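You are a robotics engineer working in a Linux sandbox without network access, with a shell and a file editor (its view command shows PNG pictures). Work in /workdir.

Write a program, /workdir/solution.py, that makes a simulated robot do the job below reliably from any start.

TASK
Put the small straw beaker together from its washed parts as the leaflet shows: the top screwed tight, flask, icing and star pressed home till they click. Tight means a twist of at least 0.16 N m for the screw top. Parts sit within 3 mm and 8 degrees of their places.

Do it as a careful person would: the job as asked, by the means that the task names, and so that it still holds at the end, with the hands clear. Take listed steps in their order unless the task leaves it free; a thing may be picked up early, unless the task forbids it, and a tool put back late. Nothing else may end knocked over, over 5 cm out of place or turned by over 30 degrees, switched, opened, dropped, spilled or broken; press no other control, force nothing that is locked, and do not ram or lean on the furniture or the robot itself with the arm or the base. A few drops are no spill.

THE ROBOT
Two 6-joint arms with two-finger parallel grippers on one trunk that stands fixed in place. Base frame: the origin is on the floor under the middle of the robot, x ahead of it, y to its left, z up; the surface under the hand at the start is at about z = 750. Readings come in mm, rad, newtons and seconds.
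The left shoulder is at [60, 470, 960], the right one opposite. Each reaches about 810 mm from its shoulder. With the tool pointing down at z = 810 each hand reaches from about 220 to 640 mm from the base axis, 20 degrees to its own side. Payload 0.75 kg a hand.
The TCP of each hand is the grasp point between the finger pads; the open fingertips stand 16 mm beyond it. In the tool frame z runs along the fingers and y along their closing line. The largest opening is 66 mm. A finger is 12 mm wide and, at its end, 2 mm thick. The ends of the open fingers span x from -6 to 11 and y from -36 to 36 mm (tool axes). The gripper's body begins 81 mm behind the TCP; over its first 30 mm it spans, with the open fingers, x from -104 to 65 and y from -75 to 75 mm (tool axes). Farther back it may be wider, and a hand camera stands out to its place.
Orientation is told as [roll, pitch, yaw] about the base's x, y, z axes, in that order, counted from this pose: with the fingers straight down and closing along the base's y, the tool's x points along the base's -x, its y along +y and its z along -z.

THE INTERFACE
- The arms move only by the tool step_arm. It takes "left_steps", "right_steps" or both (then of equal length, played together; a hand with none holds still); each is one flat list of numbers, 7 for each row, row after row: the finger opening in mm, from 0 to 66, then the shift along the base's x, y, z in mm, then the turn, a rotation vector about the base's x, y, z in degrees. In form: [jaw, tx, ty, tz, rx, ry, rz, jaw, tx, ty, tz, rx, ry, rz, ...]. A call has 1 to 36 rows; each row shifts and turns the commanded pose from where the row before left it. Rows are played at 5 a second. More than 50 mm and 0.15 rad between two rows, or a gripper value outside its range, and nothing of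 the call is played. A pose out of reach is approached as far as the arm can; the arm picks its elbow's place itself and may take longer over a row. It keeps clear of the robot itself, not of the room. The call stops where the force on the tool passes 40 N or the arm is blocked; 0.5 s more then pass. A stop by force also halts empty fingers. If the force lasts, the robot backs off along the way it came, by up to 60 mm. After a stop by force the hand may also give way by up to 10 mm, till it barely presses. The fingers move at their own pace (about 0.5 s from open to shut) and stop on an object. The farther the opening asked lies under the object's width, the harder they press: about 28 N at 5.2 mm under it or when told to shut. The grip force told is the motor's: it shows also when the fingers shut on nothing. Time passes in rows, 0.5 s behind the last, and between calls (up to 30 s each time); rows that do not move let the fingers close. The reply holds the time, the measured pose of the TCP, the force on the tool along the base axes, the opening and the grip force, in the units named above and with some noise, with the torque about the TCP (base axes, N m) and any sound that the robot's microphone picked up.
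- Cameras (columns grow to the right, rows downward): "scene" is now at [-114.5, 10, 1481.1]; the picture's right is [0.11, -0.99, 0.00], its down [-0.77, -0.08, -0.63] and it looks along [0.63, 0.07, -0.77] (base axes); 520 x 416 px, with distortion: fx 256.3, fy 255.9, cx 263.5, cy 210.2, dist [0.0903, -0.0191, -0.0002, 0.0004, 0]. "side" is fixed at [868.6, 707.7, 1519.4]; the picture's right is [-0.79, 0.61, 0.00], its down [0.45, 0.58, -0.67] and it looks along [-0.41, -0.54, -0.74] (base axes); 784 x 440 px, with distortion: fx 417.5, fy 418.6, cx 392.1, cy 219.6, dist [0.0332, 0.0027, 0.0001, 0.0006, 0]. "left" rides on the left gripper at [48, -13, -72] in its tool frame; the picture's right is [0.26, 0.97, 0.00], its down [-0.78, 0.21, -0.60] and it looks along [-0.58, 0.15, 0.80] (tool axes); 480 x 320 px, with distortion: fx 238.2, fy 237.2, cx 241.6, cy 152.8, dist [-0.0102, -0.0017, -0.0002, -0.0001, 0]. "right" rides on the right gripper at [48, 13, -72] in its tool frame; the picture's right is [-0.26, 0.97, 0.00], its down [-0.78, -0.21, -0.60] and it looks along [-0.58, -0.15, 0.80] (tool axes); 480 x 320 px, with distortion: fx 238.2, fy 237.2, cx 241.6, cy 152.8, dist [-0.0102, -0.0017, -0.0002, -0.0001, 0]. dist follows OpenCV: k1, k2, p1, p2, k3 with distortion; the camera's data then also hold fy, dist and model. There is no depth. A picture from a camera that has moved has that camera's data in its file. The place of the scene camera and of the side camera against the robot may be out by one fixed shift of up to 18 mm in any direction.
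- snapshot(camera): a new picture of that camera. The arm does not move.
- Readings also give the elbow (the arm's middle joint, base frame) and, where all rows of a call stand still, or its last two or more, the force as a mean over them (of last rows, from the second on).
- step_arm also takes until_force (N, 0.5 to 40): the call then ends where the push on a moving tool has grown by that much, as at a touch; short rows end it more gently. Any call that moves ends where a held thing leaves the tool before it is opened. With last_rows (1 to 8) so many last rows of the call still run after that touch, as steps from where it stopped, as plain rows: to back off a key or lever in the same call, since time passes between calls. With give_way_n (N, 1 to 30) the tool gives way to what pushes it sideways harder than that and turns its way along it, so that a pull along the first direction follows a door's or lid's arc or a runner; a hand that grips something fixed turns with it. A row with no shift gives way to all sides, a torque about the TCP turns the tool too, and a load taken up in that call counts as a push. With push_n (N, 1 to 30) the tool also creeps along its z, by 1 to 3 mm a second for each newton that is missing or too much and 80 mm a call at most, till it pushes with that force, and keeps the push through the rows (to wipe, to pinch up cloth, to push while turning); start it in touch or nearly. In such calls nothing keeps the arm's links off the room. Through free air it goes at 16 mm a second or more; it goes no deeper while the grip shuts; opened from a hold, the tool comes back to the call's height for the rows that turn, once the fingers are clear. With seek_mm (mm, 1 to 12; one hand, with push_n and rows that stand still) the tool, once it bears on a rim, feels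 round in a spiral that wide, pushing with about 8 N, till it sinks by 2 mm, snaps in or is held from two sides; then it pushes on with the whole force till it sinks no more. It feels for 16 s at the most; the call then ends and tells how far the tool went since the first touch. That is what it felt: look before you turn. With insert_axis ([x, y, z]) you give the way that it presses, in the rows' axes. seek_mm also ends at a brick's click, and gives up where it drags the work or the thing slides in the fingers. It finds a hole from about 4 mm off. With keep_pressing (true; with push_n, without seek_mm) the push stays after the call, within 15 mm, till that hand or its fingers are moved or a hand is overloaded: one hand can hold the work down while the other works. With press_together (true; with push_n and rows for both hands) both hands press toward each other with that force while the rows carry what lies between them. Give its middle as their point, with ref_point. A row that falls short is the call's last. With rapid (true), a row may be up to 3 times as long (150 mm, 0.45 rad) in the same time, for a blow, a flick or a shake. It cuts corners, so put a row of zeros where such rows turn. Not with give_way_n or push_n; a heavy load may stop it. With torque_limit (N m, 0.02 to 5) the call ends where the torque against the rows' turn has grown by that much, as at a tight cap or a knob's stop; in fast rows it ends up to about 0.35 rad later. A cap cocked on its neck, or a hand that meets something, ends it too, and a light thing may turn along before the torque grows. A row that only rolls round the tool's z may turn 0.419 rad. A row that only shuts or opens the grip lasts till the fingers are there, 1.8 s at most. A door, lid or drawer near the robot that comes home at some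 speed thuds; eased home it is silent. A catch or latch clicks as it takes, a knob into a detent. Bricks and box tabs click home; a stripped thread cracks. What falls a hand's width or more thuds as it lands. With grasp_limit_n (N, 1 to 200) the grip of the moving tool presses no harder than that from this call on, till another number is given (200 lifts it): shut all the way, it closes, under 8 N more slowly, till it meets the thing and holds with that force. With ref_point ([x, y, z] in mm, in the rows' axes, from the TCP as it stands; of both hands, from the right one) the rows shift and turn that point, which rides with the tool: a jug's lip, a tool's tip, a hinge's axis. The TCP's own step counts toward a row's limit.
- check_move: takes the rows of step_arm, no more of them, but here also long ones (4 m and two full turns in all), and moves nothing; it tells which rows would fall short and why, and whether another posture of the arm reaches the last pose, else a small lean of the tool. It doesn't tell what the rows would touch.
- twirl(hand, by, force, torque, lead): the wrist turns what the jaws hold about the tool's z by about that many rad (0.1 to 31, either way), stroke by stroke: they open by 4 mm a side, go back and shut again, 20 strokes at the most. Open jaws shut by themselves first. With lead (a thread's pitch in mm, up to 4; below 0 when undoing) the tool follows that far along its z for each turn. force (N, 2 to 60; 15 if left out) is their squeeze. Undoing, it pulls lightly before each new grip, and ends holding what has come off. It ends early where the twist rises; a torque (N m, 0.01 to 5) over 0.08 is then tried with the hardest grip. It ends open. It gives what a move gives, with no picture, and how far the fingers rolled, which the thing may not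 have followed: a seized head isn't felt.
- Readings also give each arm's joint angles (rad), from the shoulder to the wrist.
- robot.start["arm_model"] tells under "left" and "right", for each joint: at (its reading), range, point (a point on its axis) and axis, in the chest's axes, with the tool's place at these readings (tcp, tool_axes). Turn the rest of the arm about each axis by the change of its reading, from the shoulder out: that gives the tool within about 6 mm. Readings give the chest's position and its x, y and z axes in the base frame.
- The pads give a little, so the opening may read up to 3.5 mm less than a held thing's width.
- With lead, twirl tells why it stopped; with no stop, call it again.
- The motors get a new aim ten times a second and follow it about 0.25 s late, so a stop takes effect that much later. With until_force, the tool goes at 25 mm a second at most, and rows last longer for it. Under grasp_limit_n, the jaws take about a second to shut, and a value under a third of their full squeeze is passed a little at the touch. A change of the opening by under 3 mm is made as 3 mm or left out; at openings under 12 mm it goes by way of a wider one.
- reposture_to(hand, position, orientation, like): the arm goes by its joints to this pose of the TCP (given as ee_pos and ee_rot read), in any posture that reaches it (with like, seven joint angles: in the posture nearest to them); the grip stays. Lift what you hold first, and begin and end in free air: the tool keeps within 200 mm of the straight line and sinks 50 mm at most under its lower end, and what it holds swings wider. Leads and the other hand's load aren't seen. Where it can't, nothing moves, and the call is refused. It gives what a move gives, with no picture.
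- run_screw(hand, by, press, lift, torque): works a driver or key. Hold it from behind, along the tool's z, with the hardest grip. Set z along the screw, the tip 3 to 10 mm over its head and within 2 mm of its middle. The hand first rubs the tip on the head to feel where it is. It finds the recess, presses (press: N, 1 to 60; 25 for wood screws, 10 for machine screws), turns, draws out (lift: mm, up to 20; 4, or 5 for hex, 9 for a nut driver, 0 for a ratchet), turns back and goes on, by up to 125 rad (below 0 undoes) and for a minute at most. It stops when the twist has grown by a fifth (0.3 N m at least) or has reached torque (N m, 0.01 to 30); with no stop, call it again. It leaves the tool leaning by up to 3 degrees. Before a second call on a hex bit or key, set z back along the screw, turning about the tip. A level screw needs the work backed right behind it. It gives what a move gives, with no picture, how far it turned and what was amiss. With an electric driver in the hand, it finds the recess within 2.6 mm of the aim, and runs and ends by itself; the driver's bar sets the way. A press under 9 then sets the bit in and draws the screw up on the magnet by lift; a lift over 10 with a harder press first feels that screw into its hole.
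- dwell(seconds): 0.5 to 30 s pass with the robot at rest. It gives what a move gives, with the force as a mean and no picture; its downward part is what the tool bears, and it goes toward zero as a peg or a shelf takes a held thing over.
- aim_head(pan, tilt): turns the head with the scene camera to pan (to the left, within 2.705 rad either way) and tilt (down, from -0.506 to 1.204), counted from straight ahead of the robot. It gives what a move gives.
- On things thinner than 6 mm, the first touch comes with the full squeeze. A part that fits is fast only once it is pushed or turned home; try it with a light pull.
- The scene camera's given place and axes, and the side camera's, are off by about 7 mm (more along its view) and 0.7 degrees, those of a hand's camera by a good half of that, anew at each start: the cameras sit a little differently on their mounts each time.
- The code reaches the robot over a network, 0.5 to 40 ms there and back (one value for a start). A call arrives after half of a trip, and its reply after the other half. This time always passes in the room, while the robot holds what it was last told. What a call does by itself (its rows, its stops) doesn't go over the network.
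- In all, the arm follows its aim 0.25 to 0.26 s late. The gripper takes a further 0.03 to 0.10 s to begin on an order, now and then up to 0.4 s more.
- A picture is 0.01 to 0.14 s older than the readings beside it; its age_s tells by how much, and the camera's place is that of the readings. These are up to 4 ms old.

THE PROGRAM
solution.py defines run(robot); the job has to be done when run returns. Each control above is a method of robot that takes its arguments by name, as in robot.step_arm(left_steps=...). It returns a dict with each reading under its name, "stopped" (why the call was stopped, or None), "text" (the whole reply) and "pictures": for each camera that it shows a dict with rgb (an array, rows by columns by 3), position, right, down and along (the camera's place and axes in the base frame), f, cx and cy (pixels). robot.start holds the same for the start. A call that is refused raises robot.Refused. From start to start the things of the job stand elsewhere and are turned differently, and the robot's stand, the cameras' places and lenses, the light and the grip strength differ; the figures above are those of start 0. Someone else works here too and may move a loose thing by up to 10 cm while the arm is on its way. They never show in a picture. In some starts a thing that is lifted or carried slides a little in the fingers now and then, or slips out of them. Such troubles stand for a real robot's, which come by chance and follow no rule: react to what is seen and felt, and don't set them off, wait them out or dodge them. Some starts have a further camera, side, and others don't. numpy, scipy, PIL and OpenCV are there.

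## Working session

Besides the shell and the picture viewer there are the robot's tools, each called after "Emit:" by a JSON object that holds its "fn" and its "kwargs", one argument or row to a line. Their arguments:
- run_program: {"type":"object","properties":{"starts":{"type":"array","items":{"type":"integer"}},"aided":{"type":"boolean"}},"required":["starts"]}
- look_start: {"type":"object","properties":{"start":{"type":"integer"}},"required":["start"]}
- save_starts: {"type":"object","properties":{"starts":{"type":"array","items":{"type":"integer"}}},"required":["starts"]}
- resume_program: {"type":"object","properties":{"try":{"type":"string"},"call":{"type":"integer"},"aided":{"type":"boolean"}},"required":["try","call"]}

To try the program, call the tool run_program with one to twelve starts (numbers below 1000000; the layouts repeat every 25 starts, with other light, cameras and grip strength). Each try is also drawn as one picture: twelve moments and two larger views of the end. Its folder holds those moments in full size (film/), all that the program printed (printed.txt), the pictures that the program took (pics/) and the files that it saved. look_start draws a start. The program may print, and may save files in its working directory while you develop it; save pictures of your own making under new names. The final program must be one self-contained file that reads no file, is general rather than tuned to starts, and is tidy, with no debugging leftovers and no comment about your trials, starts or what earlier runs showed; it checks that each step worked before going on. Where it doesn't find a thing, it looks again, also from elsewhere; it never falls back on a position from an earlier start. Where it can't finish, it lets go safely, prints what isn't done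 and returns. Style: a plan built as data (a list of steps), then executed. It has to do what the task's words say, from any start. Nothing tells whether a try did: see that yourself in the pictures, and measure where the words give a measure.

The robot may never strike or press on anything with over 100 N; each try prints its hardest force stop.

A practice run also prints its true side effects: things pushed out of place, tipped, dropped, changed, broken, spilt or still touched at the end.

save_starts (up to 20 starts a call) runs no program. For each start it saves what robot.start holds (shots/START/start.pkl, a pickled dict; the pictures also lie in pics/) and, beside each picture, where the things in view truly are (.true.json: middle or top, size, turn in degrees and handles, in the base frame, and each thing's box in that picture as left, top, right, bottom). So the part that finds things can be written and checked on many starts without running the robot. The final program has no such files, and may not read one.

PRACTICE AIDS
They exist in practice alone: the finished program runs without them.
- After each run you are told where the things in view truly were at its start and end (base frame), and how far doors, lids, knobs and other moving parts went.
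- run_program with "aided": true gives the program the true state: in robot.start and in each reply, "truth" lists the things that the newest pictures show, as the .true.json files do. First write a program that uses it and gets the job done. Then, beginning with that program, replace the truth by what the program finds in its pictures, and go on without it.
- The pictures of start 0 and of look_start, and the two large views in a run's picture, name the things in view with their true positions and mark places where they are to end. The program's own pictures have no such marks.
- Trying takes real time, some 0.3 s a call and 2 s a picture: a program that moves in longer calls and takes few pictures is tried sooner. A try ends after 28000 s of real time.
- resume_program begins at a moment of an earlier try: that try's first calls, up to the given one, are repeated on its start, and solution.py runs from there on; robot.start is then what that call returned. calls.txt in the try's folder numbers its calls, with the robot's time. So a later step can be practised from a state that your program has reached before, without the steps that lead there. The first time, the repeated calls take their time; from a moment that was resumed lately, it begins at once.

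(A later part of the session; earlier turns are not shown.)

```bash
cd /workdir; sed -n 720,1002p src/g_job.py
```

```text
            return lean < 5 and any(cost < spots[0][0] + 0.5 and np.linalg.norm(spot - own) < 14 for cost, spot in spots)
        scope = 1.7 if step.finish == "square" else 1
        return -7 < high < step.gate - step.seat + 2 and off < 4.5 * scope and lean < 14 * scope

    def felt_home(self, step):
        """Whether the part has been heard to click or felt to be tight."""
        return {"click": self.rig.clicks > 0, "screw": self.tight}.get(step.finish, False)

    def seated(self, step):
        """Whether the part is seen on its seat; the more surely it was pressed there, the more is put down to the cameras."""
        high, off, lean = self.misfit(step)
        leeway = step.leeway * (1 + 0.35 * (2 if self.felt_home(step) else min(self.presses, 2)))
        level = lean < 5 or step.brink > 0
        return self.threaded(step) and high - step.brink * np.sin(lean * DEG) < leeway and off < 1.3 * leeway and level

    def inspect(self, step, views):
        """Measures where the step's part is on the beaker; looks closer and longer if it is not plainly seated."""
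        before = dict(self.things)
        seen = self.measure_beaker(views, step.part)
        note(f"misfit {step.part} {np.round(self.misfit(step), 1)} support {seen[step.part]:.2f}")  #dbg
        unscrewed = step.finish == "screw" and not self.tight
        if seen[step.part] < 0.55 or not (self.threaded(step) if unscrewed else self.seated(step)):
            self.things = before
            self.lose(step.part)
            if not self.find_on_beaker(step):
                raise Setback(f"the {step.part} is not seen on the beaker")

    def find_on_beaker(self, step):
        """Looks for a part at all heights over its seat, and for a flat one also cocked; tells whether it was found."""
        def seat():
            point = apply(self.things[step.onto].pose, step.seat * Z) if step.onto else last[:3, 3]
            return frame(point, turn(heading(last[:, 0]) * Z))

        part, last, tried = PARTS[step.part], self.last_seen.get(step.part, np.eye(4)), []
        heights, tall = np.arange(0, step.gate - step.seat + 6, 8), part.mesh.vertices[:, 2].max()
        leans = [0 * X, Y, -Y, X, -X] if tall < 6 else [0 * X]
        point, clouds = apply(seat(), tall * Z), [apply(seat(), part.sparse + high * Z) for high in heights]
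        views = self.look_at(self.nearest_free_arm(point), point, 26, keep_clear=clouds)
        if step.onto:
            self.check_beaker(views, 0.3)
        before, lowest = self.things, seat()
        for lean, high in itertools.product(leans, heights):
            self.things = {**before, step.part: Body(part, lowest @ frame(high * Z, turn(COCKED * lean)))}
            agreed = self.measure_beaker(views, step.part)[step.part]
            tried.append((agreed + 0.08 * (self.presses > 0 and self.seated(step)), self.things))
            if tried[-1][0] > 0.7:
                break
        agreed, things = max(tried, key=lambda entry: entry[0])
        self.things = things; note(f"misfit {step.part} {np.round(self.misfit(step), 1)} closer look {agreed:.2f}")  #dbg
        self.things = things if agreed > 0.4 else before
        return agreed > 0.4

    def search(self, step):
        """Finds a lost part again: on the beaker first if it was lost over it, and else on the table first."""
        ways = [lambda: self.look_for(step.part), lambda: step.onto and self.find_on_beaker(step)]
        if step.onto and np.linalg.norm((self.last_seen.get(step.part, 0) - self.things[step.onto].pose)[:2, 3]) < 30:
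            ways.reverse()
        if not any(way() for way in ways):
            raise Setback(f"the {step.part} is nowhere to be seen")

    def press_home(self, step):
        """Presses the part down with the fingertips, set on it either side of its axis."""
        body = self.things[step.part]
        crown = body.part.crown
        move = best_grasp(self.arms, body, [crown], self.clouds(step.part))
        if move is None:
            raise Setback(f"no hand can press on the {step.part}")
        arm, upright = move.arm, frame(rotation=swing(body.pose[:3, 2], Z) @ body.pose[:3, :3])
        arm.jaw = OPEN
        self.travel(arm, arm.solve(shifted(body.pose @ inverse(move.hold.pose), 45 * Z)))
        self.measure_beaker(self.glance(arm), step.part)
        tool = shifted(upright, self.things[step.part].pose[:3, 3]) @ inverse(move.hold.pose)
        seated = shifted(tool, -(self.misfit(step)[0] + 3) * Z)
        arm.jaw = crown.width
        arm.glide(shifted(tool, 14 * Z), -Z, crown.pad, within=1)
        arm.glide(shifted(seated, -2 * Z), -Z, crown.pad, within=1.2, pace=5)
        arm.press(seated, crown.pad, 30 if step.finish == "click" else min(5 + 7 * self.presses, 20))
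        self.presses += 1
        arm.glide(shifted(tool, 20 * Z), Z, crown.pad, within=3, pace=8, feel=20)
        arm.jaw = OPEN
        arm.follow([arm.raised(arm.aim, 35)], pace=15, rest=2)
        return arm

    def square_up(self, step):
        """Shuts the fingers round the seal and the flange under it, one way and across, to centre the one on the other."""
        seat = apply(self.things[step.onto].pose, step.seat * Z)
        arm, first = min(itertools.product(self.arms, np.arange(0, 360, 15) * DEG), key=lambda way: sum(
            strain(way[0].solve(frame(seat + 40 * Z, tool_rotation(way[1] + across)))) for across in (0, np.pi / 2)))
        for yaw in (first, first + np.pi / 2):
            rotation = tool_rotation(yaw)
            arm.jaw = OPEN
            self.travel(arm, arm.solve(frame(seat + 55 * Z, rotation)))
            self.measure_beaker(self.glance(arm), step.part)
            seat = apply(self.things[step.onto].pose, step.seat * Z)
            tool = frame(seat - rotation @ [FINGER_MIDDLE, 0, FINGER_TIP - 3], rotation)
            arm.jaw = 60
            arm.glide(shifted(tool, 12 * Z), -Z, within=1.5)
            arm.glide(tool, -Z, within=1.2, pace=5)
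            arm.set_jaw(0, 6)
            peek(self, OTHER[arm.hand], 'sq'); note(f"square {arm.posture.width}")  #dbg
            arm.set_jaw(54)
            arm.back_away()
        self.things[step.part] = Body(PARTS[step.part], frame(seat))
        self.presses += 1
        return arm

    def stroke(self, arm, step):
        """Takes a new grip on the top and turns it as far as the wrist goes or till it is tight; tells whether it is."""
        with contextlib.suppress(Shortfall):
            arm.follow([np.r_[arm.aim[:5], ROLL_RANGE * SIDE[arm.hand]]], rest=1)
        friction = np.mean([arm.roll(0.04) for _ in range(5)][1:])
        self.measure_beaker(self.glance(arm), step.part)
        tool = frame(apply(self.things[step.part].pose, SCREWING_HEIGHT * Z), swing(arm.pose[:3, 2], -Z) @ arm.pose[:3, :3])
        arm.glide(shifted(tool, 20 * Z), -Z, within=0.8)
        if arm.glide(tool, -Z, within=0.7, pace=6) > 6:
            raise Setback("the fingers met something on their way")
        arm.set_jaw(0)
        if abs(arm.posture.width - PARTS[step.part].grips[0].width) > 4:
            raise Setback("the fingers missed")
        arm.nudge(np.zeros(3), np.zeros(3), push=-2 * Z)
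        twists, tight = [0.7 * TIGHT], False
        longest = 0.085 if self.misfit(step)[0] > 1.1 * PITCH else 0.04
        with contextlib.suppress(Shortfall):
            while not tight and arm.aim[5] * SIDE[arm.hand] > -ROLL_RANGE:
                twists.append(arm.roll(min((TIGHT + 0.06 - twists[-1]) / 4, longest), PITCH) - friction)
                tight = twists[-1] > TIGHT or min(twists[-14:]) > 0.75 * TIGHT
        note(f"twirled {tight} friction {friction:.2f} w {arm.posture.width} miss {arm.miss(tool, np.zeros(3), -Z)[0]:.1f} {arm.miss(tool, np.zeros(3), -Z)[1].round(1)} F {arm.force} twists {' '.join(f'{100 * t:.0f}' for t in twists)}"); peek(self, OTHER[arm.hand], 'screw'); note(f"  top {DBG['truth'].get('top')} collar {DBG['truth'].get('collar', {}).get('yaw')} flask {DBG['truth'].get('flask', {}).get('yaw')}")  #dbg
        arm.set_jaw(OPEN)
        arm.glide(shifted(arm.pose, 30 * Z), Z, within=3, pace=8, feel=20)
        return tight

    def screw(self, step):
        """One hand steadies the flask while the other, upright over the top, turns it till it is tight in two grips running."""
        top, flask = self.things[step.part], self.things["flask"]
        options = []
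        for turner in self.arms:
            tools = [frame(apply(top.pose, SCREWING_HEIGHT * Z), tool_rotation(yaw * DEG)) for yaw in range(0, 360, 10)]
            tool = min(tools, key=lambda tool: strain(turner.solve(tool)))
            if strain(turner.solve(shifted(tool, 50 * Z))) < np.inf:
                sweep = [turner.cloud(turner.solve(tool) + roll * np.eye(6)[5]) for roll in np.linspace(-3, 3, 9)]
                move = best_grasp([self.other(turner)], flask, STEADYING, [*self.clouds("flask"), *sweep])
                if move:
                    options.append((move.cost + strain(turner.solve(tool)), turner, tool, move))
        if not options:
            raise Setback("the hands cannot get at the top and the flask together")
        _, turner, tool, move = min(options, key=lambda option: option[0])
        holder = move.arm
        note(f"screw {turner.hand} holder cost {move.cost:.1f} z {(flask.pose @ inverse(move.hold.pose))[:3, 2].round(2)} open {move.opening}")  #dbg
        turner.jaw = holder.jaw = OPEN
        self.travel(holder, holder.solve(backed_off(flask.pose @ inverse(move.hold.pose), 70)))
        holder.steadying = True
        self.travel(turner, turner.solve(shifted(tool, 50 * Z)))
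        self.measure_beaker(self.glance(holder), step.part)
        self.close_on(holder, steadied(self.things["flask"], flask.pose) @ inverse(move.hold.pose), move)
        strokes = (self.stroke(turner, step) for _ in range(STROKES))
        self.tight = any(first and second for first, second in itertools.pairwise(strokes))
        turner.back_away()
        holder.set_jaw(OPEN)
        holder.steadying = False
        holder.back_away()
        return turner

    def look_over(self, step):
        """Measures the finished beaker from two sides, wherever the step's parts may have swung to."""
        point, names = self.things["top"].centre, (step.part, *step.in_line)
        views = self.look_at(self.nearest_free_arm(point), point, 40, (220, 270, 330))
        self.check_beaker(views)
        for name in names:
            guesses = [Body(PARTS[name], self.things[name].pose @ frame(rotation=turn(angle * Z)), SEATED)
                       for angle in np.arange(0, PARTS[name].symmetry - 0.1, 15 * DEG)]
            self.things[name] = max(guesses, key=lambda guess: fitted(views, guess, self.things.values()))
        faintest = min(names, key=(seen := self.measure_beaker(views)).get)
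        if seen[faintest] < 0.4:
            raise Setback(f"the {faintest} is not seen on the beaker")
        note(f"misfit line {step.part} {(self.out_of_line(step) / DEG).round(1)} " + " ".join(f"{n} {heading(self.things[n].pose[:, 0]) / DEG:.1f}/{DBG['truth'].get(n, {}).get('yaw')}" for n in ('collar', 'loop', 'star')))  #dbg

    def swing_round(self, step):
        """Shuts the fingers gently where the part's end belongs, which swings it round to there."""
        def wanted():
            angle = np.clip(-self.out_of_line(step).mean(), -LONGEST_SWING, LONGEST_SWING)
            return self.things[step.part].pose @ frame(rotation=turn(angle * Z))

        def opened(arm, hold):
            tool = wanted() @ inverse(hold.pose)
            gap = min(room.gap(arm, arm.solve(backed_off(tool, distance)), OPEN) for distance in (0, 20, 60))
            return 8 / gap if gap > 1.5 else np.inf, None

        part, room = PARTS[step.part], Room(self.clouds())
        move = best_grasp(self.arms, Body(part, wanted()), part.ends, self.clouds(step.part), opened, upright=0)
        if move is None:
            raise Setback(f"no hand can turn the {step.part}")
        arm = move.arm
        note(f"pick swing {step.part} {arm.hand} cost {move.cost:.1f} lean {move.hold.lean} spin {move.hold.spin} at {move.hold.grip.height} {move.hold.grip.aside}")  #dbg
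        arm.jaw = move.opening = OPEN
        self.travel(arm, arm.solve(backed_off(wanted() @ inverse(move.hold.pose), 60)))
        self.measure_beaker(self.glance(arm))
        pose = wanted()
        self.close_on(arm, pose @ inverse(move.hold.pose), move)
        peek(self, OTHER[arm.hand], 'swing'); peek(self, arm.hand, 'swing')  #dbg
        self.things[step.part] = Body(part, pose)
        arm.set_jaw(OPEN)
        arm.back_away()

    def align(self, step):
        """One go at an alignment; ends with the part seen in line."""
        for swings_left in (2, 1, 0):
            self.look_over(step)
            if np.abs(self.out_of_line(step)).max() < IN_LINE:
                return
            if swings_left:
                self.swing_round(step)
        raise Setback(f"the {step.part} is out of line")

    def done(self, step):
        return self.seated(step) and (step.finish not in ("click", "screw") or self.felt_home(step) or self.presses > 2)

    def carry_out(self, step):
        """One go at a step, from wherever its part is now; ends with the part checked in its place."""
        if not self.things:
            self.survey()
            save_state(self, "surveyed")  #dbg
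        if step.part not in self.things and not any(arm.held for arm in self.arms):
            self.search(step)
        if not self.threaded(step) or self.presses > 2 and not self.seated(step):
            self.put_on(step)
        if self.threaded(step) and not self.done(step) and step.onto:
            arm = {"screw": self.screw, "square": self.square_up}.get(step.finish, self.press_home)(step)
            self.inspect(step, self.glance(arm))
        if not self.done(step):
            raise Setback(f"the {step.part} is not home")
        if step.finish == "click" and not self.rig.clicks:
            print(f"{step.part}: it is pressed down to its seat, but no click was heard")
        self.built[step.part] = self.built.get(step.onto, 0) + step.seat

    def recover(self, setback):
        """Gets the hands out of whatever they were in the middle of."""
        for arm in self.arms:
            arm.steadying = False
            if arm.held and (isinstance(setback, Slip) and setback.arm is arm or arm.posture.width < 0.8):
                self.last_seen[arm.held.part.name] = arm.held_pose
                arm.held = None
        for arm in sorted(self.arms, key=lambda arm: arm.pose[2, 2]):
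            if Room(self.clouds()).gap(arm, arm.joints, arm.posture.width, arm.load) < 15:
                if arm.held:
                    self.lift(arm)
                else:
                    arm.set_jaw(min(arm.posture.width + 12, OPEN))
                    arm.back_away()
            arm.settle()

    def achieve(self, step):
        """Takes the step, again if need be; tells whether it was done."""
        for _ in range(ATTEMPTS):
            try:
                if self.setback:
                    setback, self.setback = self.setback, None
                    self.recover(setback)
                (self.align if isinstance(step, Alignment) else self.carry_out)(step)
                return True
            except (Setback, np.linalg.LinAlgError) as setback:
                print(f"{step.part}: {setback}")
                note(f"SETBACK {step.part}: {setback}"); save_state(self, f"setback{DBG['calls']}")  #dbg
                self.setback = setback
        return False

    def withdraw(self):
        """Lays down whatever is still held and takes the hands away."""
        for arm in self.arms:
            try:
                if arm.held:
                    self.set_down(arm)
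                arm.jaw = arm.jaw if arm.held else OPEN
                self.park(arm)
            except Setback as setback:
                print(f"the {arm.hand} hand stays where it is: {setback}")


def run(robot):
    job = Job(robot)
    left = list(itertools.dropwhile(job.achieve, PLAN))
    job.withdraw()
    names = [f"{'lining up' if isinstance(step, Alignment) else 'fitting'} the {step.part}" for step in left]
    print("Not done: " + ", ".join(names) if left else "The beaker is put together.")
```

```bash
cd /workdir; cat src/e_motion.py
```

```text
# ---------------------------------------------------------------- moving the arms

JOINT_STIFFNESS = np.array([60, 350, 300, 15, 55, 15]) * 1000.0
JOINT_PLAY = np.array([7, 20, 12, 4, 2, 8]) / 1000.0
JOINT_SAG = np.array([0, 15, 10, 0, 0, 0]) / 1000.0
LEAST_SLACK = np.array([0.1, 0.05, 0.1, 0.1, 0.1, 0.1])
LINK_RADIUS = 45.0
PLATFORM_EDGE, PLATFORM_TOP = 186.0, 837.0
PARKED = {hand: joints_for(hand, frame((270, 440 * SIDE[hand], 1020), tool_rotation(-0.3 * SIDE[hand], 0.2))) for hand in HANDS}


class Setback(Exception):
    """Something did not go as planned; the step is taken again from a fresh look."""


class Slip(Setback):
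    """What the fingers held has left them."""

    def __init__(self, message, arm):
        super().__init__(message)
        self.arm = arm


class Shortfall(Setback):
    """The arm did not get to where it was told to go."""


def strain(joints):
    """How awkward a posture is: next to a limit, stretched out, or with the wrist nearly straight."""
    if joints is None:
        return np.inf
    slack = np.minimum(joints - JOINT_LOW, JOINT_HIGH - joints)
    slack[1], slack[2], slack[4] = min(slack[1], joints[1] + 0.9), min(slack[2], joints[2] - 0.4), min(slack[4], joints[4] - 0.1)
    if (slack < LEAST_SLACK).any():
        return np.inf
    return 0.03 * (slack ** -2.0).sum() + 0.15 * joints[3] ** 2 + 0.03 * joints[5] ** 2


def way_in(tool):
    """The direction in which a hand comes to its grasp: along its own axis, but steeper if that leans little."""
    return unit(tool[:3, 2] * [1, 1, 1.6])


def backed_off(tool, distance):
    return shifted(tool, -distance * way_in(tool))


def finger_distance(points, opening):
    """About how far points in the tool's frame are from the fingers."""
    x, y, z = points.T
    back, side = FINGER_TIP - z, np.abs(y) - opening / 2
    beyond = np.array([np.maximum(-back, back - 98),
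                       np.maximum(-side, np.maximum(0.92 * (side - 1.8 - 0.44 * back), side - 28)),
                       np.maximum(np.maximum(0.94 * (-2.5 - 0.36 * back - x), 0.97 * (x - 9 - 0.24 * back)), np.abs(x) - 29)])
    return np.linalg.norm(np.maximum(beyond, 0), axis=0) + np.minimum(beyond.max(0), 0)


def box_distance(points):
    beyond = np.abs(points[:, None] - HAND_BOXES.mean(1)) - np.diff(HAND_BOXES, axis=1)[:, 0] / 2
    return (np.linalg.norm(np.maximum(beyond, 0), axis=2) + np.minimum(beyond.max(2), 0)).min(1)


def link_distance(points, start, end):
    along = np.clip((points - start) @ (end - start) / ((end - start) @ (end - start)), 0, 1)
    return np.linalg.norm(points - start - along[:, None] * (end - start), axis=1) - LINK_RADIUS


def hand_corners(opening):
    tips = [(x, y * (opening / 2 + 1.8), FINGER_TIP) for x in (-2.5, 9) for y in (-1, 1)]
    knuckles = [(x, y * (opening / 2 + 28), -44) for x in (-29, 29) for y in (-1, 1)]
    return np.vstack([tips, knuckles, HAND_PIECES[0].mesh.vertices])


def platform_gap(points):
    return np.maximum(points[:, 2] - PLATFORM_TOP, points[:, 0] - PLATFORM_EDGE).min()


def headroom(points):
    """How high the lowest of the points is over the table or the robot's platform."""
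    return min(points[:, 2].min() - TABLE, platform_gap(points))


class Room:
    """Points of everything that an arm has to keep clear of."""
    CELL, FAR = 24.0, 40.0

    def __init__(self, clouds):
        self.points = np.vstack([*clouds, (0, 0, -1000)])
        cells, self.cell_of = np.unique(np.round(self.points / self.CELL), axis=0, return_inverse=True)
        self.cells, self.tree = cells * self.CELL, cKDTree(self.points)

    def gap(self, arm, joints, opening, load=None):
        """The least distance of the hand, the forearm and a load in the tool's frame from the points."""
        tool, elbow, wrist = arm.links(joints)

        def distance(points):
            local = apply(inverse(tool), points)
            bulky = np.minimum(box_distance(local), link_distance(points, elbow, wrist))
            return np.minimum(finger_distance(local, opening), bulky - np.clip(0.65 * bulky, 0, 6))

        rough = distance(self.cells)
        near = self.points[(rough < min(rough.min() + self.CELL, self.FAR) + self.CELL)[self.cell_of.ravel()]]
        gap = min(distance(near).min(initial=self.FAR), headroom(apply(tool, hand_corners(opening))))
        if load is not None:
            carried = apply(tool, load)
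            gap = min(gap, headroom(carried), self.tree.query(carried, distance_upper_bound=self.FAR)[0].min())
        return gap

    def hides(self, eye, point, spare):
        """Whether something stands between the eye and the last stretch before the point."""
        ray = point + np.arange(spare, np.linalg.norm(eye - point), 6)[:, None] * unit(eye - point)
        return self.tree.query(ray, distance_upper_bound=10)[0].min(initial=10) < 10 or headroom(ray) < 25


class Arm:
    """One arm: its calibration, what it was last told, and what it holds."""

    def __init__(self, rig, hand):
        self.rig, self.hand = rig, hand
        self.calibration = Calibration(hand)
        self.aim, self.slack, self.jaw = self.joints, np.zeros(6), OPEN
        self.way, self.drag = np.zeros(3), 0.0
        self.held = self.hold = None
        self.steadying = self.astray = False

    @property
    def posture(self):
        reading, hand = self.rig.reading, self.hand
        rotation = Rotation.from_euler("xyz", reading[f"{hand}_ee_rot"]).as_matrix() @ TOOL_DOWN
        return Posture(frame(reading[f"{hand}_ee_pos"], rotation), np.delete(reading[f"{hand}_joint angles"], 2),
                       reading[f"{hand}_width"])

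    @property
    def joints(self):
        posture = self.posture
        exact = joints_for(self.hand, posture.pose)
        return exact if exact is not None and np.abs(exact - posture.joints).max() < 0.03 else posture.joints

    @property
    def pose(self):
        return self.calibration.tool(self.posture)

    @property
    def force(self):
        return np.array(self.rig.reading[f"{self.hand}_ft_force"])

    @property
    def held_pose(self):
        return self.pose @ self.held.pose

    @property
    def load(self):
        return None if self.held is None else apply(self.held.pose, self.held.part.sparse)

    def links(self, joints):
        tool, elbow, wrist = forward(self.hand, joints + self.calibration.zeros())
        base = self.calibration.base()
        return base @ tool, apply(base, elbow), apply(base, wrist)

    def solve(self, pose):
        joints = joints_for(self.hand, inverse(self.calibration.base()) @ pose)
        return None if joints is None else joints - self.calibration.zeros()

    def cloud(self, joints=None):
        """Points of the hand, its load and the forearm, as the other arm has to respect them."""
        tool, elbow, wrist = self.links(self.joints if joints is None else joints)
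        pieces = [HAND_PIECES[side].sparse + side * self.posture.width / 2 * Y for side in (-1, 0, 1)]
        pieces += [] if self.held is None else [self.load]
        girth = LINK_RADIUS * np.vstack([np.eye(3), -np.eye(3)])
        return np.vstack([apply(tool, np.vstack(pieces)), *(np.linspace(elbow, wrist, 12) + out for out in girth)])

    def follow(self, postures, pace=40.0, rest=0, **options):
        """Moves by the joints through the postures, at most pace mm a row."""
        before, poses = self.aim, [forward(self.hand, self.aim)[0]]
        for start, end in zip([self.aim, *postures], postures):
            probes = [forward(self.hand, joints)[0] for joints in np.linspace(start, end, 9)]
            need = max(max(np.linalg.norm((b - a)[:3, 3]) / pace, np.linalg.norm(twist_between(a, b)) / 0.14)
                       for a, b in zip(probes, probes[1:]))
            count = int(max(8 * need, np.abs(end - start).max() / 0.16)) + 1
            poses += [forward(self.hand, joints)[0] for joints in np.linspace(start, end, count + 1)[1:]]
            self.aim, self.slack = end, np.clip(self.slack + end - start, -JOINT_PLAY / 2, JOINT_PLAY / 2)
        poses += poses[-1:] * rest
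        rows = [[self.jaw, *(b - a)[:3, 3], *twist_between(a, b) / DEG] for a, b in zip(poses, poses[1:])]
        for first in range(0, len(rows), 36):
            steps = {f"{self.hand}_steps": np.ravel(rows[first:first + 36]).tolist()}
            reply = self.rig.call("step_arm", **steps, **options)
            if reply is None or "out of reach" in reply["text"]:
                self.aim, self.astray = before if len(rows) == 1 else self.joints - JOINT_SAG, True
                raise Shortfall(f"the {self.hand} arm fell short")
            if reply["stopped"]:
                self.aim = self.joints
                message = f"the {self.hand} arm was stopped: {reply['stopped']}"
                raise Slip(message, self) if "left the tool" in message else Setback(message)
        if np.abs(self.joints - self.aim).max() > 0.25:
            self.aim, self.astray = self.joints - JOINT_SAG, True
            raise Shortfall(f"the {self.hand} arm is not where it was sent")

    def settle(self):
        """Tells the arm outright the pose that it stands in, so that later rows count from a known one."""
        joints = self.joints
        pose = forward(self.hand, joints - JOINT_SAG)[0]
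        self.astray = not self.rig.call(
            "reposture_to", hand=self.hand, position=pose[:3, 3].tolist(), like=np.insert(joints, 2, 0).tolist(),
            orientation=Rotation.from_matrix(pose[:3, :3] @ TOOL_DOWN).as_euler("xyz").tolist())
        self.aim = self.aim if self.astray else joints - JOINT_SAG

    def set_jaw(self, opening, squeeze=200):
        self.jaw = float(opening)
        self.follow([], rest=3, grasp_limit_n=squeeze)

    def nudge(self, point, shift, twist=np.zeros(3), push=np.zeros(3)):
        """Shifts the aim, turns it about a point of the tool and adds a push there, taking up the joints' play."""
        aim = self.links(self.aim)[0]
        rotation = turn(twist) @ aim[:3, :3]
        joints = self.solve(frame(apply(aim, point) + shift - rotation @ point, rotation))
        if joints is None or np.abs(joints - self.aim).max() > 0.6:
            raise Setback(f"the {self.hand} arm is at the end of its reach")
        levers = [apply(self.links(self.aim + 1e-4 * joint)[0], point) - apply(aim, point) for joint in np.eye(6)]
        change = joints - self.aim + 1e4 * np.dot(levers, push) / JOINT_STIFFNESS
        play = (np.sign(change) * JOINT_PLAY / 2 - self.slack) * np.minimum(np.abs(change) / 0.002, 1)
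        self.follow([self.aim + change + play], pace=20)

    def miss(self, goal, point, way):
        """How far the point still has to go along the way, how far it is off that line, and the turn to make."""
        pose = self.pose
        miss = apply(goal, point) - apply(pose, point)
        twist = twist_between(pose, goal)
        return miss @ way, miss - (miss @ way) * way, twist * (np.linalg.norm(twist) > 0.7 * DEG)

    def glide(self, goal, way, point=np.zeros(3), within=1.5, pace=20.0, feel=7.0):
        """Steers a point of the tool along a line to the goal; gives the distance left if it met something.

        That is where the push has grown by feel over the drag of the joints, as last felt going this way.
        """
        if way @ self.way < 0.95:
            self.way, self.drag = way, -self.force @ way + 8
        stalled = False
        for _ in range(60):
            ahead, aside, twist = self.miss(goal, point, way)
            off = np.linalg.norm(aside)
            note(f"   glide ahead {ahead:.1f} off {np.round(aside, 1)} twist {np.linalg.norm(twist) / DEG:.1f} push {-self.force @ way:.1f}")  #dbg
            if ahead < 0.7 and off < within:
                break
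            step = np.clip(0.7 * (ahead - 1), 1.0, pace)
            if stalled:
                self.nudge(point, step * way)
            else:
                step *= ahead >= 0.7 and off < within + 0.25 * ahead
                self.nudge(point, 0.7 * aside + step * way, 0.5 * twist)
            left, push = self.miss(goal, point, way)[0], -self.force @ way
            stalled = step > 0 and left > 0.7 and ahead - left < 0.3 * step
            freely = ahead - left > max(0.7 * step, 0.8)
            if push > self.drag + feel * (1 + freely):
                self.nudge(point, -0.5 * step * way)
                note(f"   met at {left:.1f} push {push:.1f} free {self.drag:.1f}")  #dbg
                return max(left, 0.1)
            if freely:
                self.drag = min(push, self.drag + 1)
        return 0.0

    def press(self, goal, point, force):
        """Pushes a point of the tool straight down, ever harder, till a click, a slip past the goal or that force."""
        start, added = self.force[2], 0
        while added < 2 * force and self.force[2] < min(start + force, 33) and not self.rig.clicks:
            ahead, aside, twist = self.miss(goal, point, -Z)
            if ahead < -5:
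                break
            try:
                self.nudge(point, 0.5 * aside, 0.4 * twist, -3 * Z)
            except Shortfall:
                return
            added += 3
            note(f"   press {added} left {self.miss(goal, point, -Z)[0]:.1f} off {np.round(aside, 1)} force {self.force}")  #dbg
        self.nudge(point, np.zeros(3), push=np.clip(self.force[2] - start, 0, added) * Z)

    def roll(self, angle, pitch=0.0):
        """Rolls the hand clockwise, following a thread of that pitch down; gives the twist against it, in N m."""
        joints = self.solve(shifted(self.links(self.aim)[0], -pitch * angle / (2 * np.pi) * Z))
        self.follow([joints - SIDE[self.hand] * angle * np.eye(6)[5]])
        return self.rig.reading[f"{self.hand}_wrist_torque"][2]

    def back_away(self):
        """Draws the fingers out the way that they would come in."""
        tool = self.pose
        self.glide(backed_off(tool, 22), -way_in(tool), np.array([FINGER_MIDDLE, 0, FINGER_TIP]), within=4, pace=8, feel=20)
        joints = self.solve(backed_off(tool, 60))
        self.follow([self.raised(self.aim, 30) if strain(joints) == np.inf else joints - JOINT_SAG], pace=15, rest=1)

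    def raised(self, joints, height):
        """A posture with the tool higher, and nearer to the shoulder if need be."""
        pose = self.links(joints)[0]
        inward = unit((SHOULDER[self.hand] - pose[:3, 3]) * [1, 1, 0])
        for pull in (0, 0.3, 0.7):
            higher = self.solve(shifted(pose, height * (Z + pull * inward)))
            if strain(higher) < np.inf and np.abs(higher - joints).max() < 1.2:
                return higher
        return joints - height / 500 * np.eye(6)[1]

    def route(self, goal, room):
        """Postures that lead to the goal clear of the room, and well above the table between the ends."""
        ends, load, opening = [self.joints, goal], self.load, self.posture.width
        extent = hand_corners(opening) if load is None else np.vstack([hand_corners(opening), load])
        tools = [self.links(joints)[0] for joints in ends]
        gaps = np.array([room.gap(self, joints, opening, load) for joints in ends])
        heights = np.array([headroom(apply(tool, extent)) for tool in tools])

        def clear(start, end):
            count = int(np.abs(end - start) @ [30, 30, 25, 10, 12, 6]) + 2
            for share in np.random.default_rng(0).permutation(np.linspace(0, 1, count)):
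                joints = start + share * (end - start)
                tool = self.links(joints)[0]
                away = np.array([(tool - near)[:3, 3] for near in tools])
                floor = min(100, *(heights - 6 + 0.5 * np.linalg.norm(away[:, :2], axis=1)))
                margin = min(22, *(gaps - 3 + 0.12 * np.linalg.norm(away, axis=1)))
                if headroom(apply(tool, extent)) < floor or room.gap(self, joints, opening, load) < margin:
                    return False
            return True

        if clear(*ends):
            return [goal]
        random, trees = np.random.default_rng(0), [[[end]] for end in ends]
        for attempt in range(500):
            mine, theirs, scale = trees[attempt % 2], trees[1 - attempt % 2], min(attempt / 40, 1)
            path = mine[int(len(mine) * random.random() ** 2)]
            stop = self.raised(path[-1], random.uniform(40 - 40 * scale, 110))
            stop = stop + scale * (random.uniform(0, 0.5) * (PARKED[self.hand] - stop) * (random.random(6) < 0.6)
                                   + random.normal(size=6) * [0.08, 0.06, 0.1, 0.1, 0.1, 0.2])
            if strain(stop) < np.inf and clear(path[-1], stop):
                mine.append([*path, stop])
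                for rest in sorted(theirs, key=lambda rest: np.abs(rest[-1] - stop).sum())[:2]:
                    if clear(stop, rest[-1]):
                        return shortened([*path, stop, *rest[::-1]][::1 - attempt % 2 * 2], clear)
        return None


def shortened(path, clear):
    """The stops after the path's start, without those that can be passed by."""
    if len(path) == 1:
        return []
    farthest = next(k for k in range(len(path) - 1, 0, -1) if k == 1 or clear(path[0], path[k]))
    return [path[farthest], *shortened(path[farthest:], clear)]


class Rig:
    """The robot, its latest readings and what it has heard."""

    def __init__(self, robot):
        self.robot, self.reading, self.clicks = robot, robot.start, 0
        self.arms = {hand: Arm(self, hand) for hand in HANDS}
        for hand, arm in self.arms.items():
            view = self.view(hand, robot.start)
            arm.calibration.told_mount = inverse(arm.posture.pose) @ view.told
            calibrate_mount(view)

    def call(self, control, **arguments):
        """The reply to a control; None if it was refused."""
        try:
            self.reading = getattr(self.robot, control)(**arguments)
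        except self.robot.Refused as refusal:
            print(f"{control} was refused: {refusal}")
            note(f"REFUSED {control}: {refusal}")  #dbg
            return None
        self.listen(self.reading)
        log_reply(self.reading, self, arguments)  #dbg
        return self.reading

    def listen(self, reply):
        sounds = [line for line in reply["text"].splitlines() if line.startswith("heard")]
        self.clicks += any("click" in sound or "snap" in sound for sound in sounds)

    def view(self, hand, reply=None):
        reply = reply or self.robot.snapshot(camera=hand)
        self.listen(reply)
        log_view(self, hand, reply)  #dbg
        return View(hand, reply["pictures"][hand], {name: arm.posture for name, arm in self.arms.items()},
                    {name: arm.calibration for name, arm in self.arms.items()})
```

```bash
cd /workdir; cat src/f_grasp.py; diff dev/bak/src_063/g_job.py src/g_job.py; cat dev/x_res.py; cat dev/run_dev.py
```

```text
# ---------------------------------------------------------------- choosing grasps and viewpoints


@dataclass
class Hold:
    """A way to hold a part: its pose in the tool's frame."""
    grip: Grip
    pose: np.ndarray
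    lean: float = 0.0
    spin: float = 0.0


@dataclass
class Move:
    """A grasp, and the pose that the part is to be set down in; stopovers are given if that is not yet its place."""
    cost: float
    part: Part
    arm: Arm
    hold: Hold
    opening: float
    place: np.ndarray
    stopovers: list = None


def holds_of(grips):
    for grip in grips:
        for lean, spin in itertools.product(grip.leans, grip.spins):
            rotation = turn(grip.cant * DEG * Y) @ tool_rotation(spin * DEG, lean * DEG)
            contact = [grip.aside, grip.across, grip.height] + grip.closing * rotation[:, 1]
            tool = frame(contact - rotation @ grip.pad, rotation)
            yield Hold(grip, inverse(tool), lean, spin)


def best_opening(arm, joints, width, room, extras=(8, 14, 24)):
    """The opening round a part of that width that leaves the most room, and that room."""
    openings = sorted({min(OPEN, width + extra) for extra in extras}, reverse=True)
    gaps = [room.gap(arm, joints, opening) for opening in openings]
    best = int(np.argmax(np.round(gaps)))
    return openings[best], gaps[best]


def best_place(arm, part, hold, places, rise, room, margin=0.8):
    """The cost and the pose of the place that suits the hold best, coming down from rise above it."""
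    options, across = [], heading(hold.pose[1, :2])
    for cost, place in places:
        lying = not part.symmetry and abs(place[2, 2]) < 0.99
        for spin in (-across, np.pi - across) if lying else (0,):
            tool = place @ frame(rotation=turn(spin * Z)) @ inverse(hold.pose)
            low, high = arm.solve(tool), arm.solve(shifted(tool, (rise + 15) * Z))
            if max(strain(low), strain(high)) < np.inf and np.abs(high - low).max() < 1.0:
                cramped = (max(28 - platform_gap(apply(tool, HAND_PIECES[0].mesh.vertices)), 0) / 10) ** 2
                options.append((cost + cramped + max(strain(low), strain(high)), tool @ hold.pose, low, high))
    load = apply(hold.pose, part.sparse)
    for cost, place, low, high in sorted(options, key=lambda option: option[0]):
        opening = hold.grip.width + (0 if hold.grip.closing else 4)
        if (min(room.gap(arm, joints, opening) for joints in (low, (low + high) / 2)) > margin
                and room.gap(arm, high, opening, load) > 6):
            return cost, place
    return np.inf, None


def placer(part, places, rise, others):
    """best_place for a given arm and hold, worked out once; holds that differ by a round part's spin count as one."""
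    room, known = Room(others), {}

    def placing(arm, hold):
        key = (arm.hand, id(hold.grip), hold.lean, hold.spin * bool(part.symmetry))
        if key not in known:
            known[key] = best_place(arm, part, hold, places, rise, room)
        return known[key]

    return placing


def best_grasp(arms, body, grips, others, placing=lambda arm, hold: (0, None), upright=1):
    """The best way to take hold of the body, counting in what placing it will cost; None if there is none.

    upright is how much it matters that the fingers lie along the part's axis.
    """
    options = []
    for hold in holds_of(grips):
        tool = body.pose @ inverse(hold.pose)
        if tool[2, 2] < 0.05 and abs(tool[2, 1]) < 0.55:
            for arm in arms:
                joints = arm.solve(tool)
                leaning = upright * ((hold.lean / 40) ** 2 + (hold.lean < 0) * 0.5) + (1 - upright) * 3 * (1 + tool[2, 2])
                options.append((hold.grip.cost + leaning + strain(joints) + 12 * tool[2, 1] ** 2, arm, hold, tool, joints))
    own = apply(body.pose, body.part.cloud)
    room, whole = Room(others), Room([*others, own])
    best = Move(np.inf, body.part, None, None, 0, None)
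    for cost, arm, hold, tool, joints in sorted(options, key=lambda option: option[0]):
        if cost >= best.cost:
            break
        if strain(arm.solve(backed_off(tool, 60))) == np.inf or whole.gap(arm, joints, hold.grip.width + 6) < 0.3:
            continue
        further, place = placing(arm, hold)
        if cost + further >= best.cost:
            continue
        opening, gap = best_opening(arm, joints, hold.grip.width, whole)
        above = [arm.solve(backed_off(tool, distance)) for distance in (12, 30, 60)]
        gap = min(gap, room.gap(arm, joints, hold.grip.width) + 1, *(whole.gap(arm, each, opening) for each in above))
        if gap >= 0.5 and cost + further + 4 / gap < best.cost:
            best = Move(cost + further + 4 / gap, body.part, arm, hold, opening, place)
    return best if best.arm else None


def vantages(arm, point, room, elevation, distances):
    """For each heading the best posture from which the arm's camera sees the point: (cost, heading, joints)."""
    camera, found = arm.calibration.mount()[:3, 3], []
    for yaw in np.arange(-180, 180, 15) * DEG:
        options = []
        for ray, slope, distance in itertools.product((18, 28, 38), (-8, 0, 10, 20), distances):
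            rotation = tool_rotation(yaw, (90 - elevation - slope - ray) * DEG)
            eye = point - distance * rotation @ [-np.sin(ray * DEG), 0, np.cos(ray * DEG)]
            joints = arm.solve(frame(eye - rotation @ (camera * [1, 0, 1]), rotation))
            options.append((strain(joints) + distance / 50 + (slope / 14) ** 2 + (ray == 18), joints, eye))
        for cost, joints, eye in sorted(options, key=lambda option: option[0]):
            if cost < np.inf and room.gap(arm, joints, OPEN) > 24 and not room.hides(eye, point, 48):
                found.append((cost, yaw, joints))
                break
    return found


def two_vantages(arm, point, room, elevation, distances):
    """Two postures that see the point from different sides, the nearer one first; none if it is hidden."""
    pairs = [(a[0] + b[0] + 3 / (np.sin(a[1] - b[1]) ** 2 + 0.01), a[2], b[2])
             for a, b in itertools.combinations_with_replacement(vantages(arm, point, room, elevation, distances), 2)]
    return sorted(min(pairs, key=lambda pair: pair[0], default=[])[1:], key=lambda joints: np.abs(joints - arm.joints).sum())
13c13
<     till the next part holds it down.
---
>     till the next part holds it down. Squashed by more than that share, it is let go at the gate to spring open.
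24a25
>     squash: float = 1.0
43c44
<     Step("loop", "top", gate=39, seat=27.4, in_line=("collar",), brink=27),
---
>     Step("loop", "top", gate=39, seat=27.4, in_line=("collar",), brink=27, squash=0.12),
45,47c46,48
<     Step("star", "straw", gate=139, seat=119, finish="click", in_line=("loop",)),
<     Alignment("loop", ("star",)),
<     Alignment("collar", ("loop", "star")),
---
>     Step("star", "straw", gate=139, seat=119, finish="click", in_line=("collar",)),
>     Alignment("star", ("collar",)),
>     Alignment("loop", ("collar", "star")),
311c312
<         slips = itertools.product(range(-36, 37, 12), (0, 5, -4))
---
>         slips = itertools.product(range(-36, 37, 12), (0, 5, -4, 10, -9))
316,317c317,319
<                 best = max(best, (support(refine(views, [guess], []), guess), guess), key=lambda pair: pair[0])
<             if best[0] > 0.75:
---
>                 merit = support(refine(views, [guess], []), guess) - abs(swivel) / 300
>                 best = max(best, (merit, guess), key=lambda pair: pair[0])
>             if best[0] > 0.75 - abs(swivel) / 300:
352a355
> ASKEW = 10 * DEG
380,381c383,385
<             yaws = [(0, heading(self.things[step.in_line[0]].pose[:, 0]) + flip) for flip in (0, np.pi)]
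<             yaws = [(0, yaw + dbg_yaw(step)) for _, yaw in yaws]  #dbg
---
>             handles = heading(self.things[step.in_line[0]].pose[:, 0])
>             handles += dbg_yaw(step)  #dbg
>             yaws = [(abs(off) / 2.5, handles + (line + off) * DEG) for line in (0, 180) for off in (0, -15, 15, -30, 30)]
489a494,495
>         if grip.thin and apply(tool, grip.pad)[2] < TABLE + BOARD_THICKNESS + 8:
>             arm.glide(shifted(tool, -6 * Z), -Z, grip.pad, within=1.5, pace=1.5, feel=3)
572c578
<     def choose_place(self, arm, places, rise):
---
>     def choose_place(self, arm, places, rise, margin=-2):
574c580
<         return best_place(arm, arm.held.part, hold, places, rise, Room(self.clouds()), -2)[1]
---
>         return best_place(arm, arm.held.part, hold, places, rise, Room(self.clouds()), margin)[1]
580c586
<             place = self.choose_place(arm, [(0, pose) for pose in self.spare_poses(arm.held.part)], 30)
---
>             place = self.choose_place(arm, [(0, pose) for pose in self.spare_poses(arm.held.part)], 30, -12)
586c592
<         self.let_go(arm)
---
>         self.let_go(arm, apply(arm.pose, arm.load)[:, 2].min() - TABLE)
643a650,653
>             if np.linalg.norm(twist_between(arm.pose, seated)) > ASKEW:
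>                 self.travel(arm, arm.solve(shifted(seated, rise * Z)))
>                 arm.glide(shifted(seated, rise * Z), -Z, foot, within=2)
>                 continue
646a657,658
>             if arm.held.x[6] > step.squash:
>                 seated = shifted(seated, (step.gate - step.seat) * Z)
691,693c703
<         turned = wrap(own - np.array(others), np.pi)
<         turned = turned - dbg_yaw(step)  #dbg
<         return turned
---
>         return wrap(own - np.array(others), np.pi)
696c706
<         """How far the part is over its seat and off its axis, and by how many degrees it leans and is turned."""
---
>         """How far the part is over its seat and off its axis, and by how many degrees it leans."""
701,702c711
<         off, turned = np.hypot(*apply(pose, level * Z)[:2]), np.abs(self.out_of_line(step)).max(initial=0)
<         return pose[2, 3] - step.seat, off, angle_between(pose[:3, 2], Z) / DEG, turned / DEG
---
>         return pose[2, 3] - step.seat, np.hypot(*apply(pose, level * Z)[:2]), angle_between(pose[:3, 2], Z) / DEG
708c717
<         high, off, lean, turned = self.misfit(step)
---
>         high, off, lean = self.misfit(step)
713c722
<         return -7 < high < step.gate - step.seat + 2 and off < 4.5 * scope and lean < 14 * scope and turned < 30
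---
>         return -7 < high < step.gate - step.seat + 2 and off < 4.5 * scope and lean < 14 * scope
721c730
<         high, off, lean, _ = self.misfit(step)
---
>         high, off, lean = self.misfit(step)
874,875c883,884
<         """Measures the finished beaker from two sides, wherever the step's part may have swung to."""
<         point, part = self.things["top"].centre, PARTS[step.part]
---
>         """Measures the finished beaker from two sides, wherever the step's parts may have swung to."""
>         point, names = self.things["top"].centre, (step.part, *step.in_line)
878,882c887,893
<         guesses = [Body(part, self.things[step.part].pose @ frame(rotation=turn(angle * Z)), SEATED)
<                    for angle in np.arange(0, part.symmetry - 0.1, 15 * DEG)]
<         self.things[step.part] = max(guesses, key=lambda guess: fitted(views, guess, self.things.values()))
<         if self.measure_beaker(views)[step.part] < 0.4:
<             raise Setback(f"the {step.part} is not seen on the beaker")
---
>         for name in names:
>             guesses = [Body(PARTS[name], self.things[name].pose @ frame(rotation=turn(angle * Z)), SEATED)
>                        for angle in np.arange(0, PARTS[name].symmetry - 0.1, 15 * DEG)]
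>             self.things[name] = max(guesses, key=lambda guess: fitted(views, guess, self.things.values()))
>         faintest = min(names, key=(seen := self.measure_beaker(views)).get)
>         if seen[faintest] < 0.4:
>             raise Setback(f"the {faintest} is not seen on the beaker")
914,916c925
<         self.look_over(step)
<         if np.abs(self.out_of_line(step)).max() > IN_LINE:
<             self.swing_round(step)
---
>         for swings_left in (2, 1, 0):
918,919c927,931
<         if np.abs(self.out_of_line(step)).max() > IN_LINE:
<             raise Setback(f"the {step.part} is out of line")
---
>             if np.abs(self.out_of_line(step)).max() < IN_LINE:
>                 return
>             if swings_left:
>                 self.swing_round(step)
>         raise Setback(f"the {step.part} is out of line")

DBG['yaws']={'star':12,'loop':-10}
_run=run
def run(robot):
    _choose=Job.choose_move
    def choose(self,step):
        if step.part=='loop' and not DBG.get('laid'):
            if self.things['loop'].centre[2]>765:
                places,rise=self.places(step)
                return self.shift('loop',self.stopovers('loop',places,rise))
            DBG['laid']=True
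        return _choose(self,step)
    Job.choose_move=choose
    _run(robot)

def run(robot):
    try:
        if RESUME: job=load_job(robot,RESUME)
        else: job=Job(robot)
        for step in PLAN[len(job.built):STOP]:
            save_state(job,step.part if isinstance(step,Step) else 'align_'+step.part)
            if not job.achieve(step): break
        save_state(job,'end')
        if STOP is None: job.withdraw()
        print('built',len(job.built),'t',DBG['t'])
    except Exception:
        note(traceback.format_exc()); save_state(job,'fail'); print(traceback.format_exc()[-400:])
```

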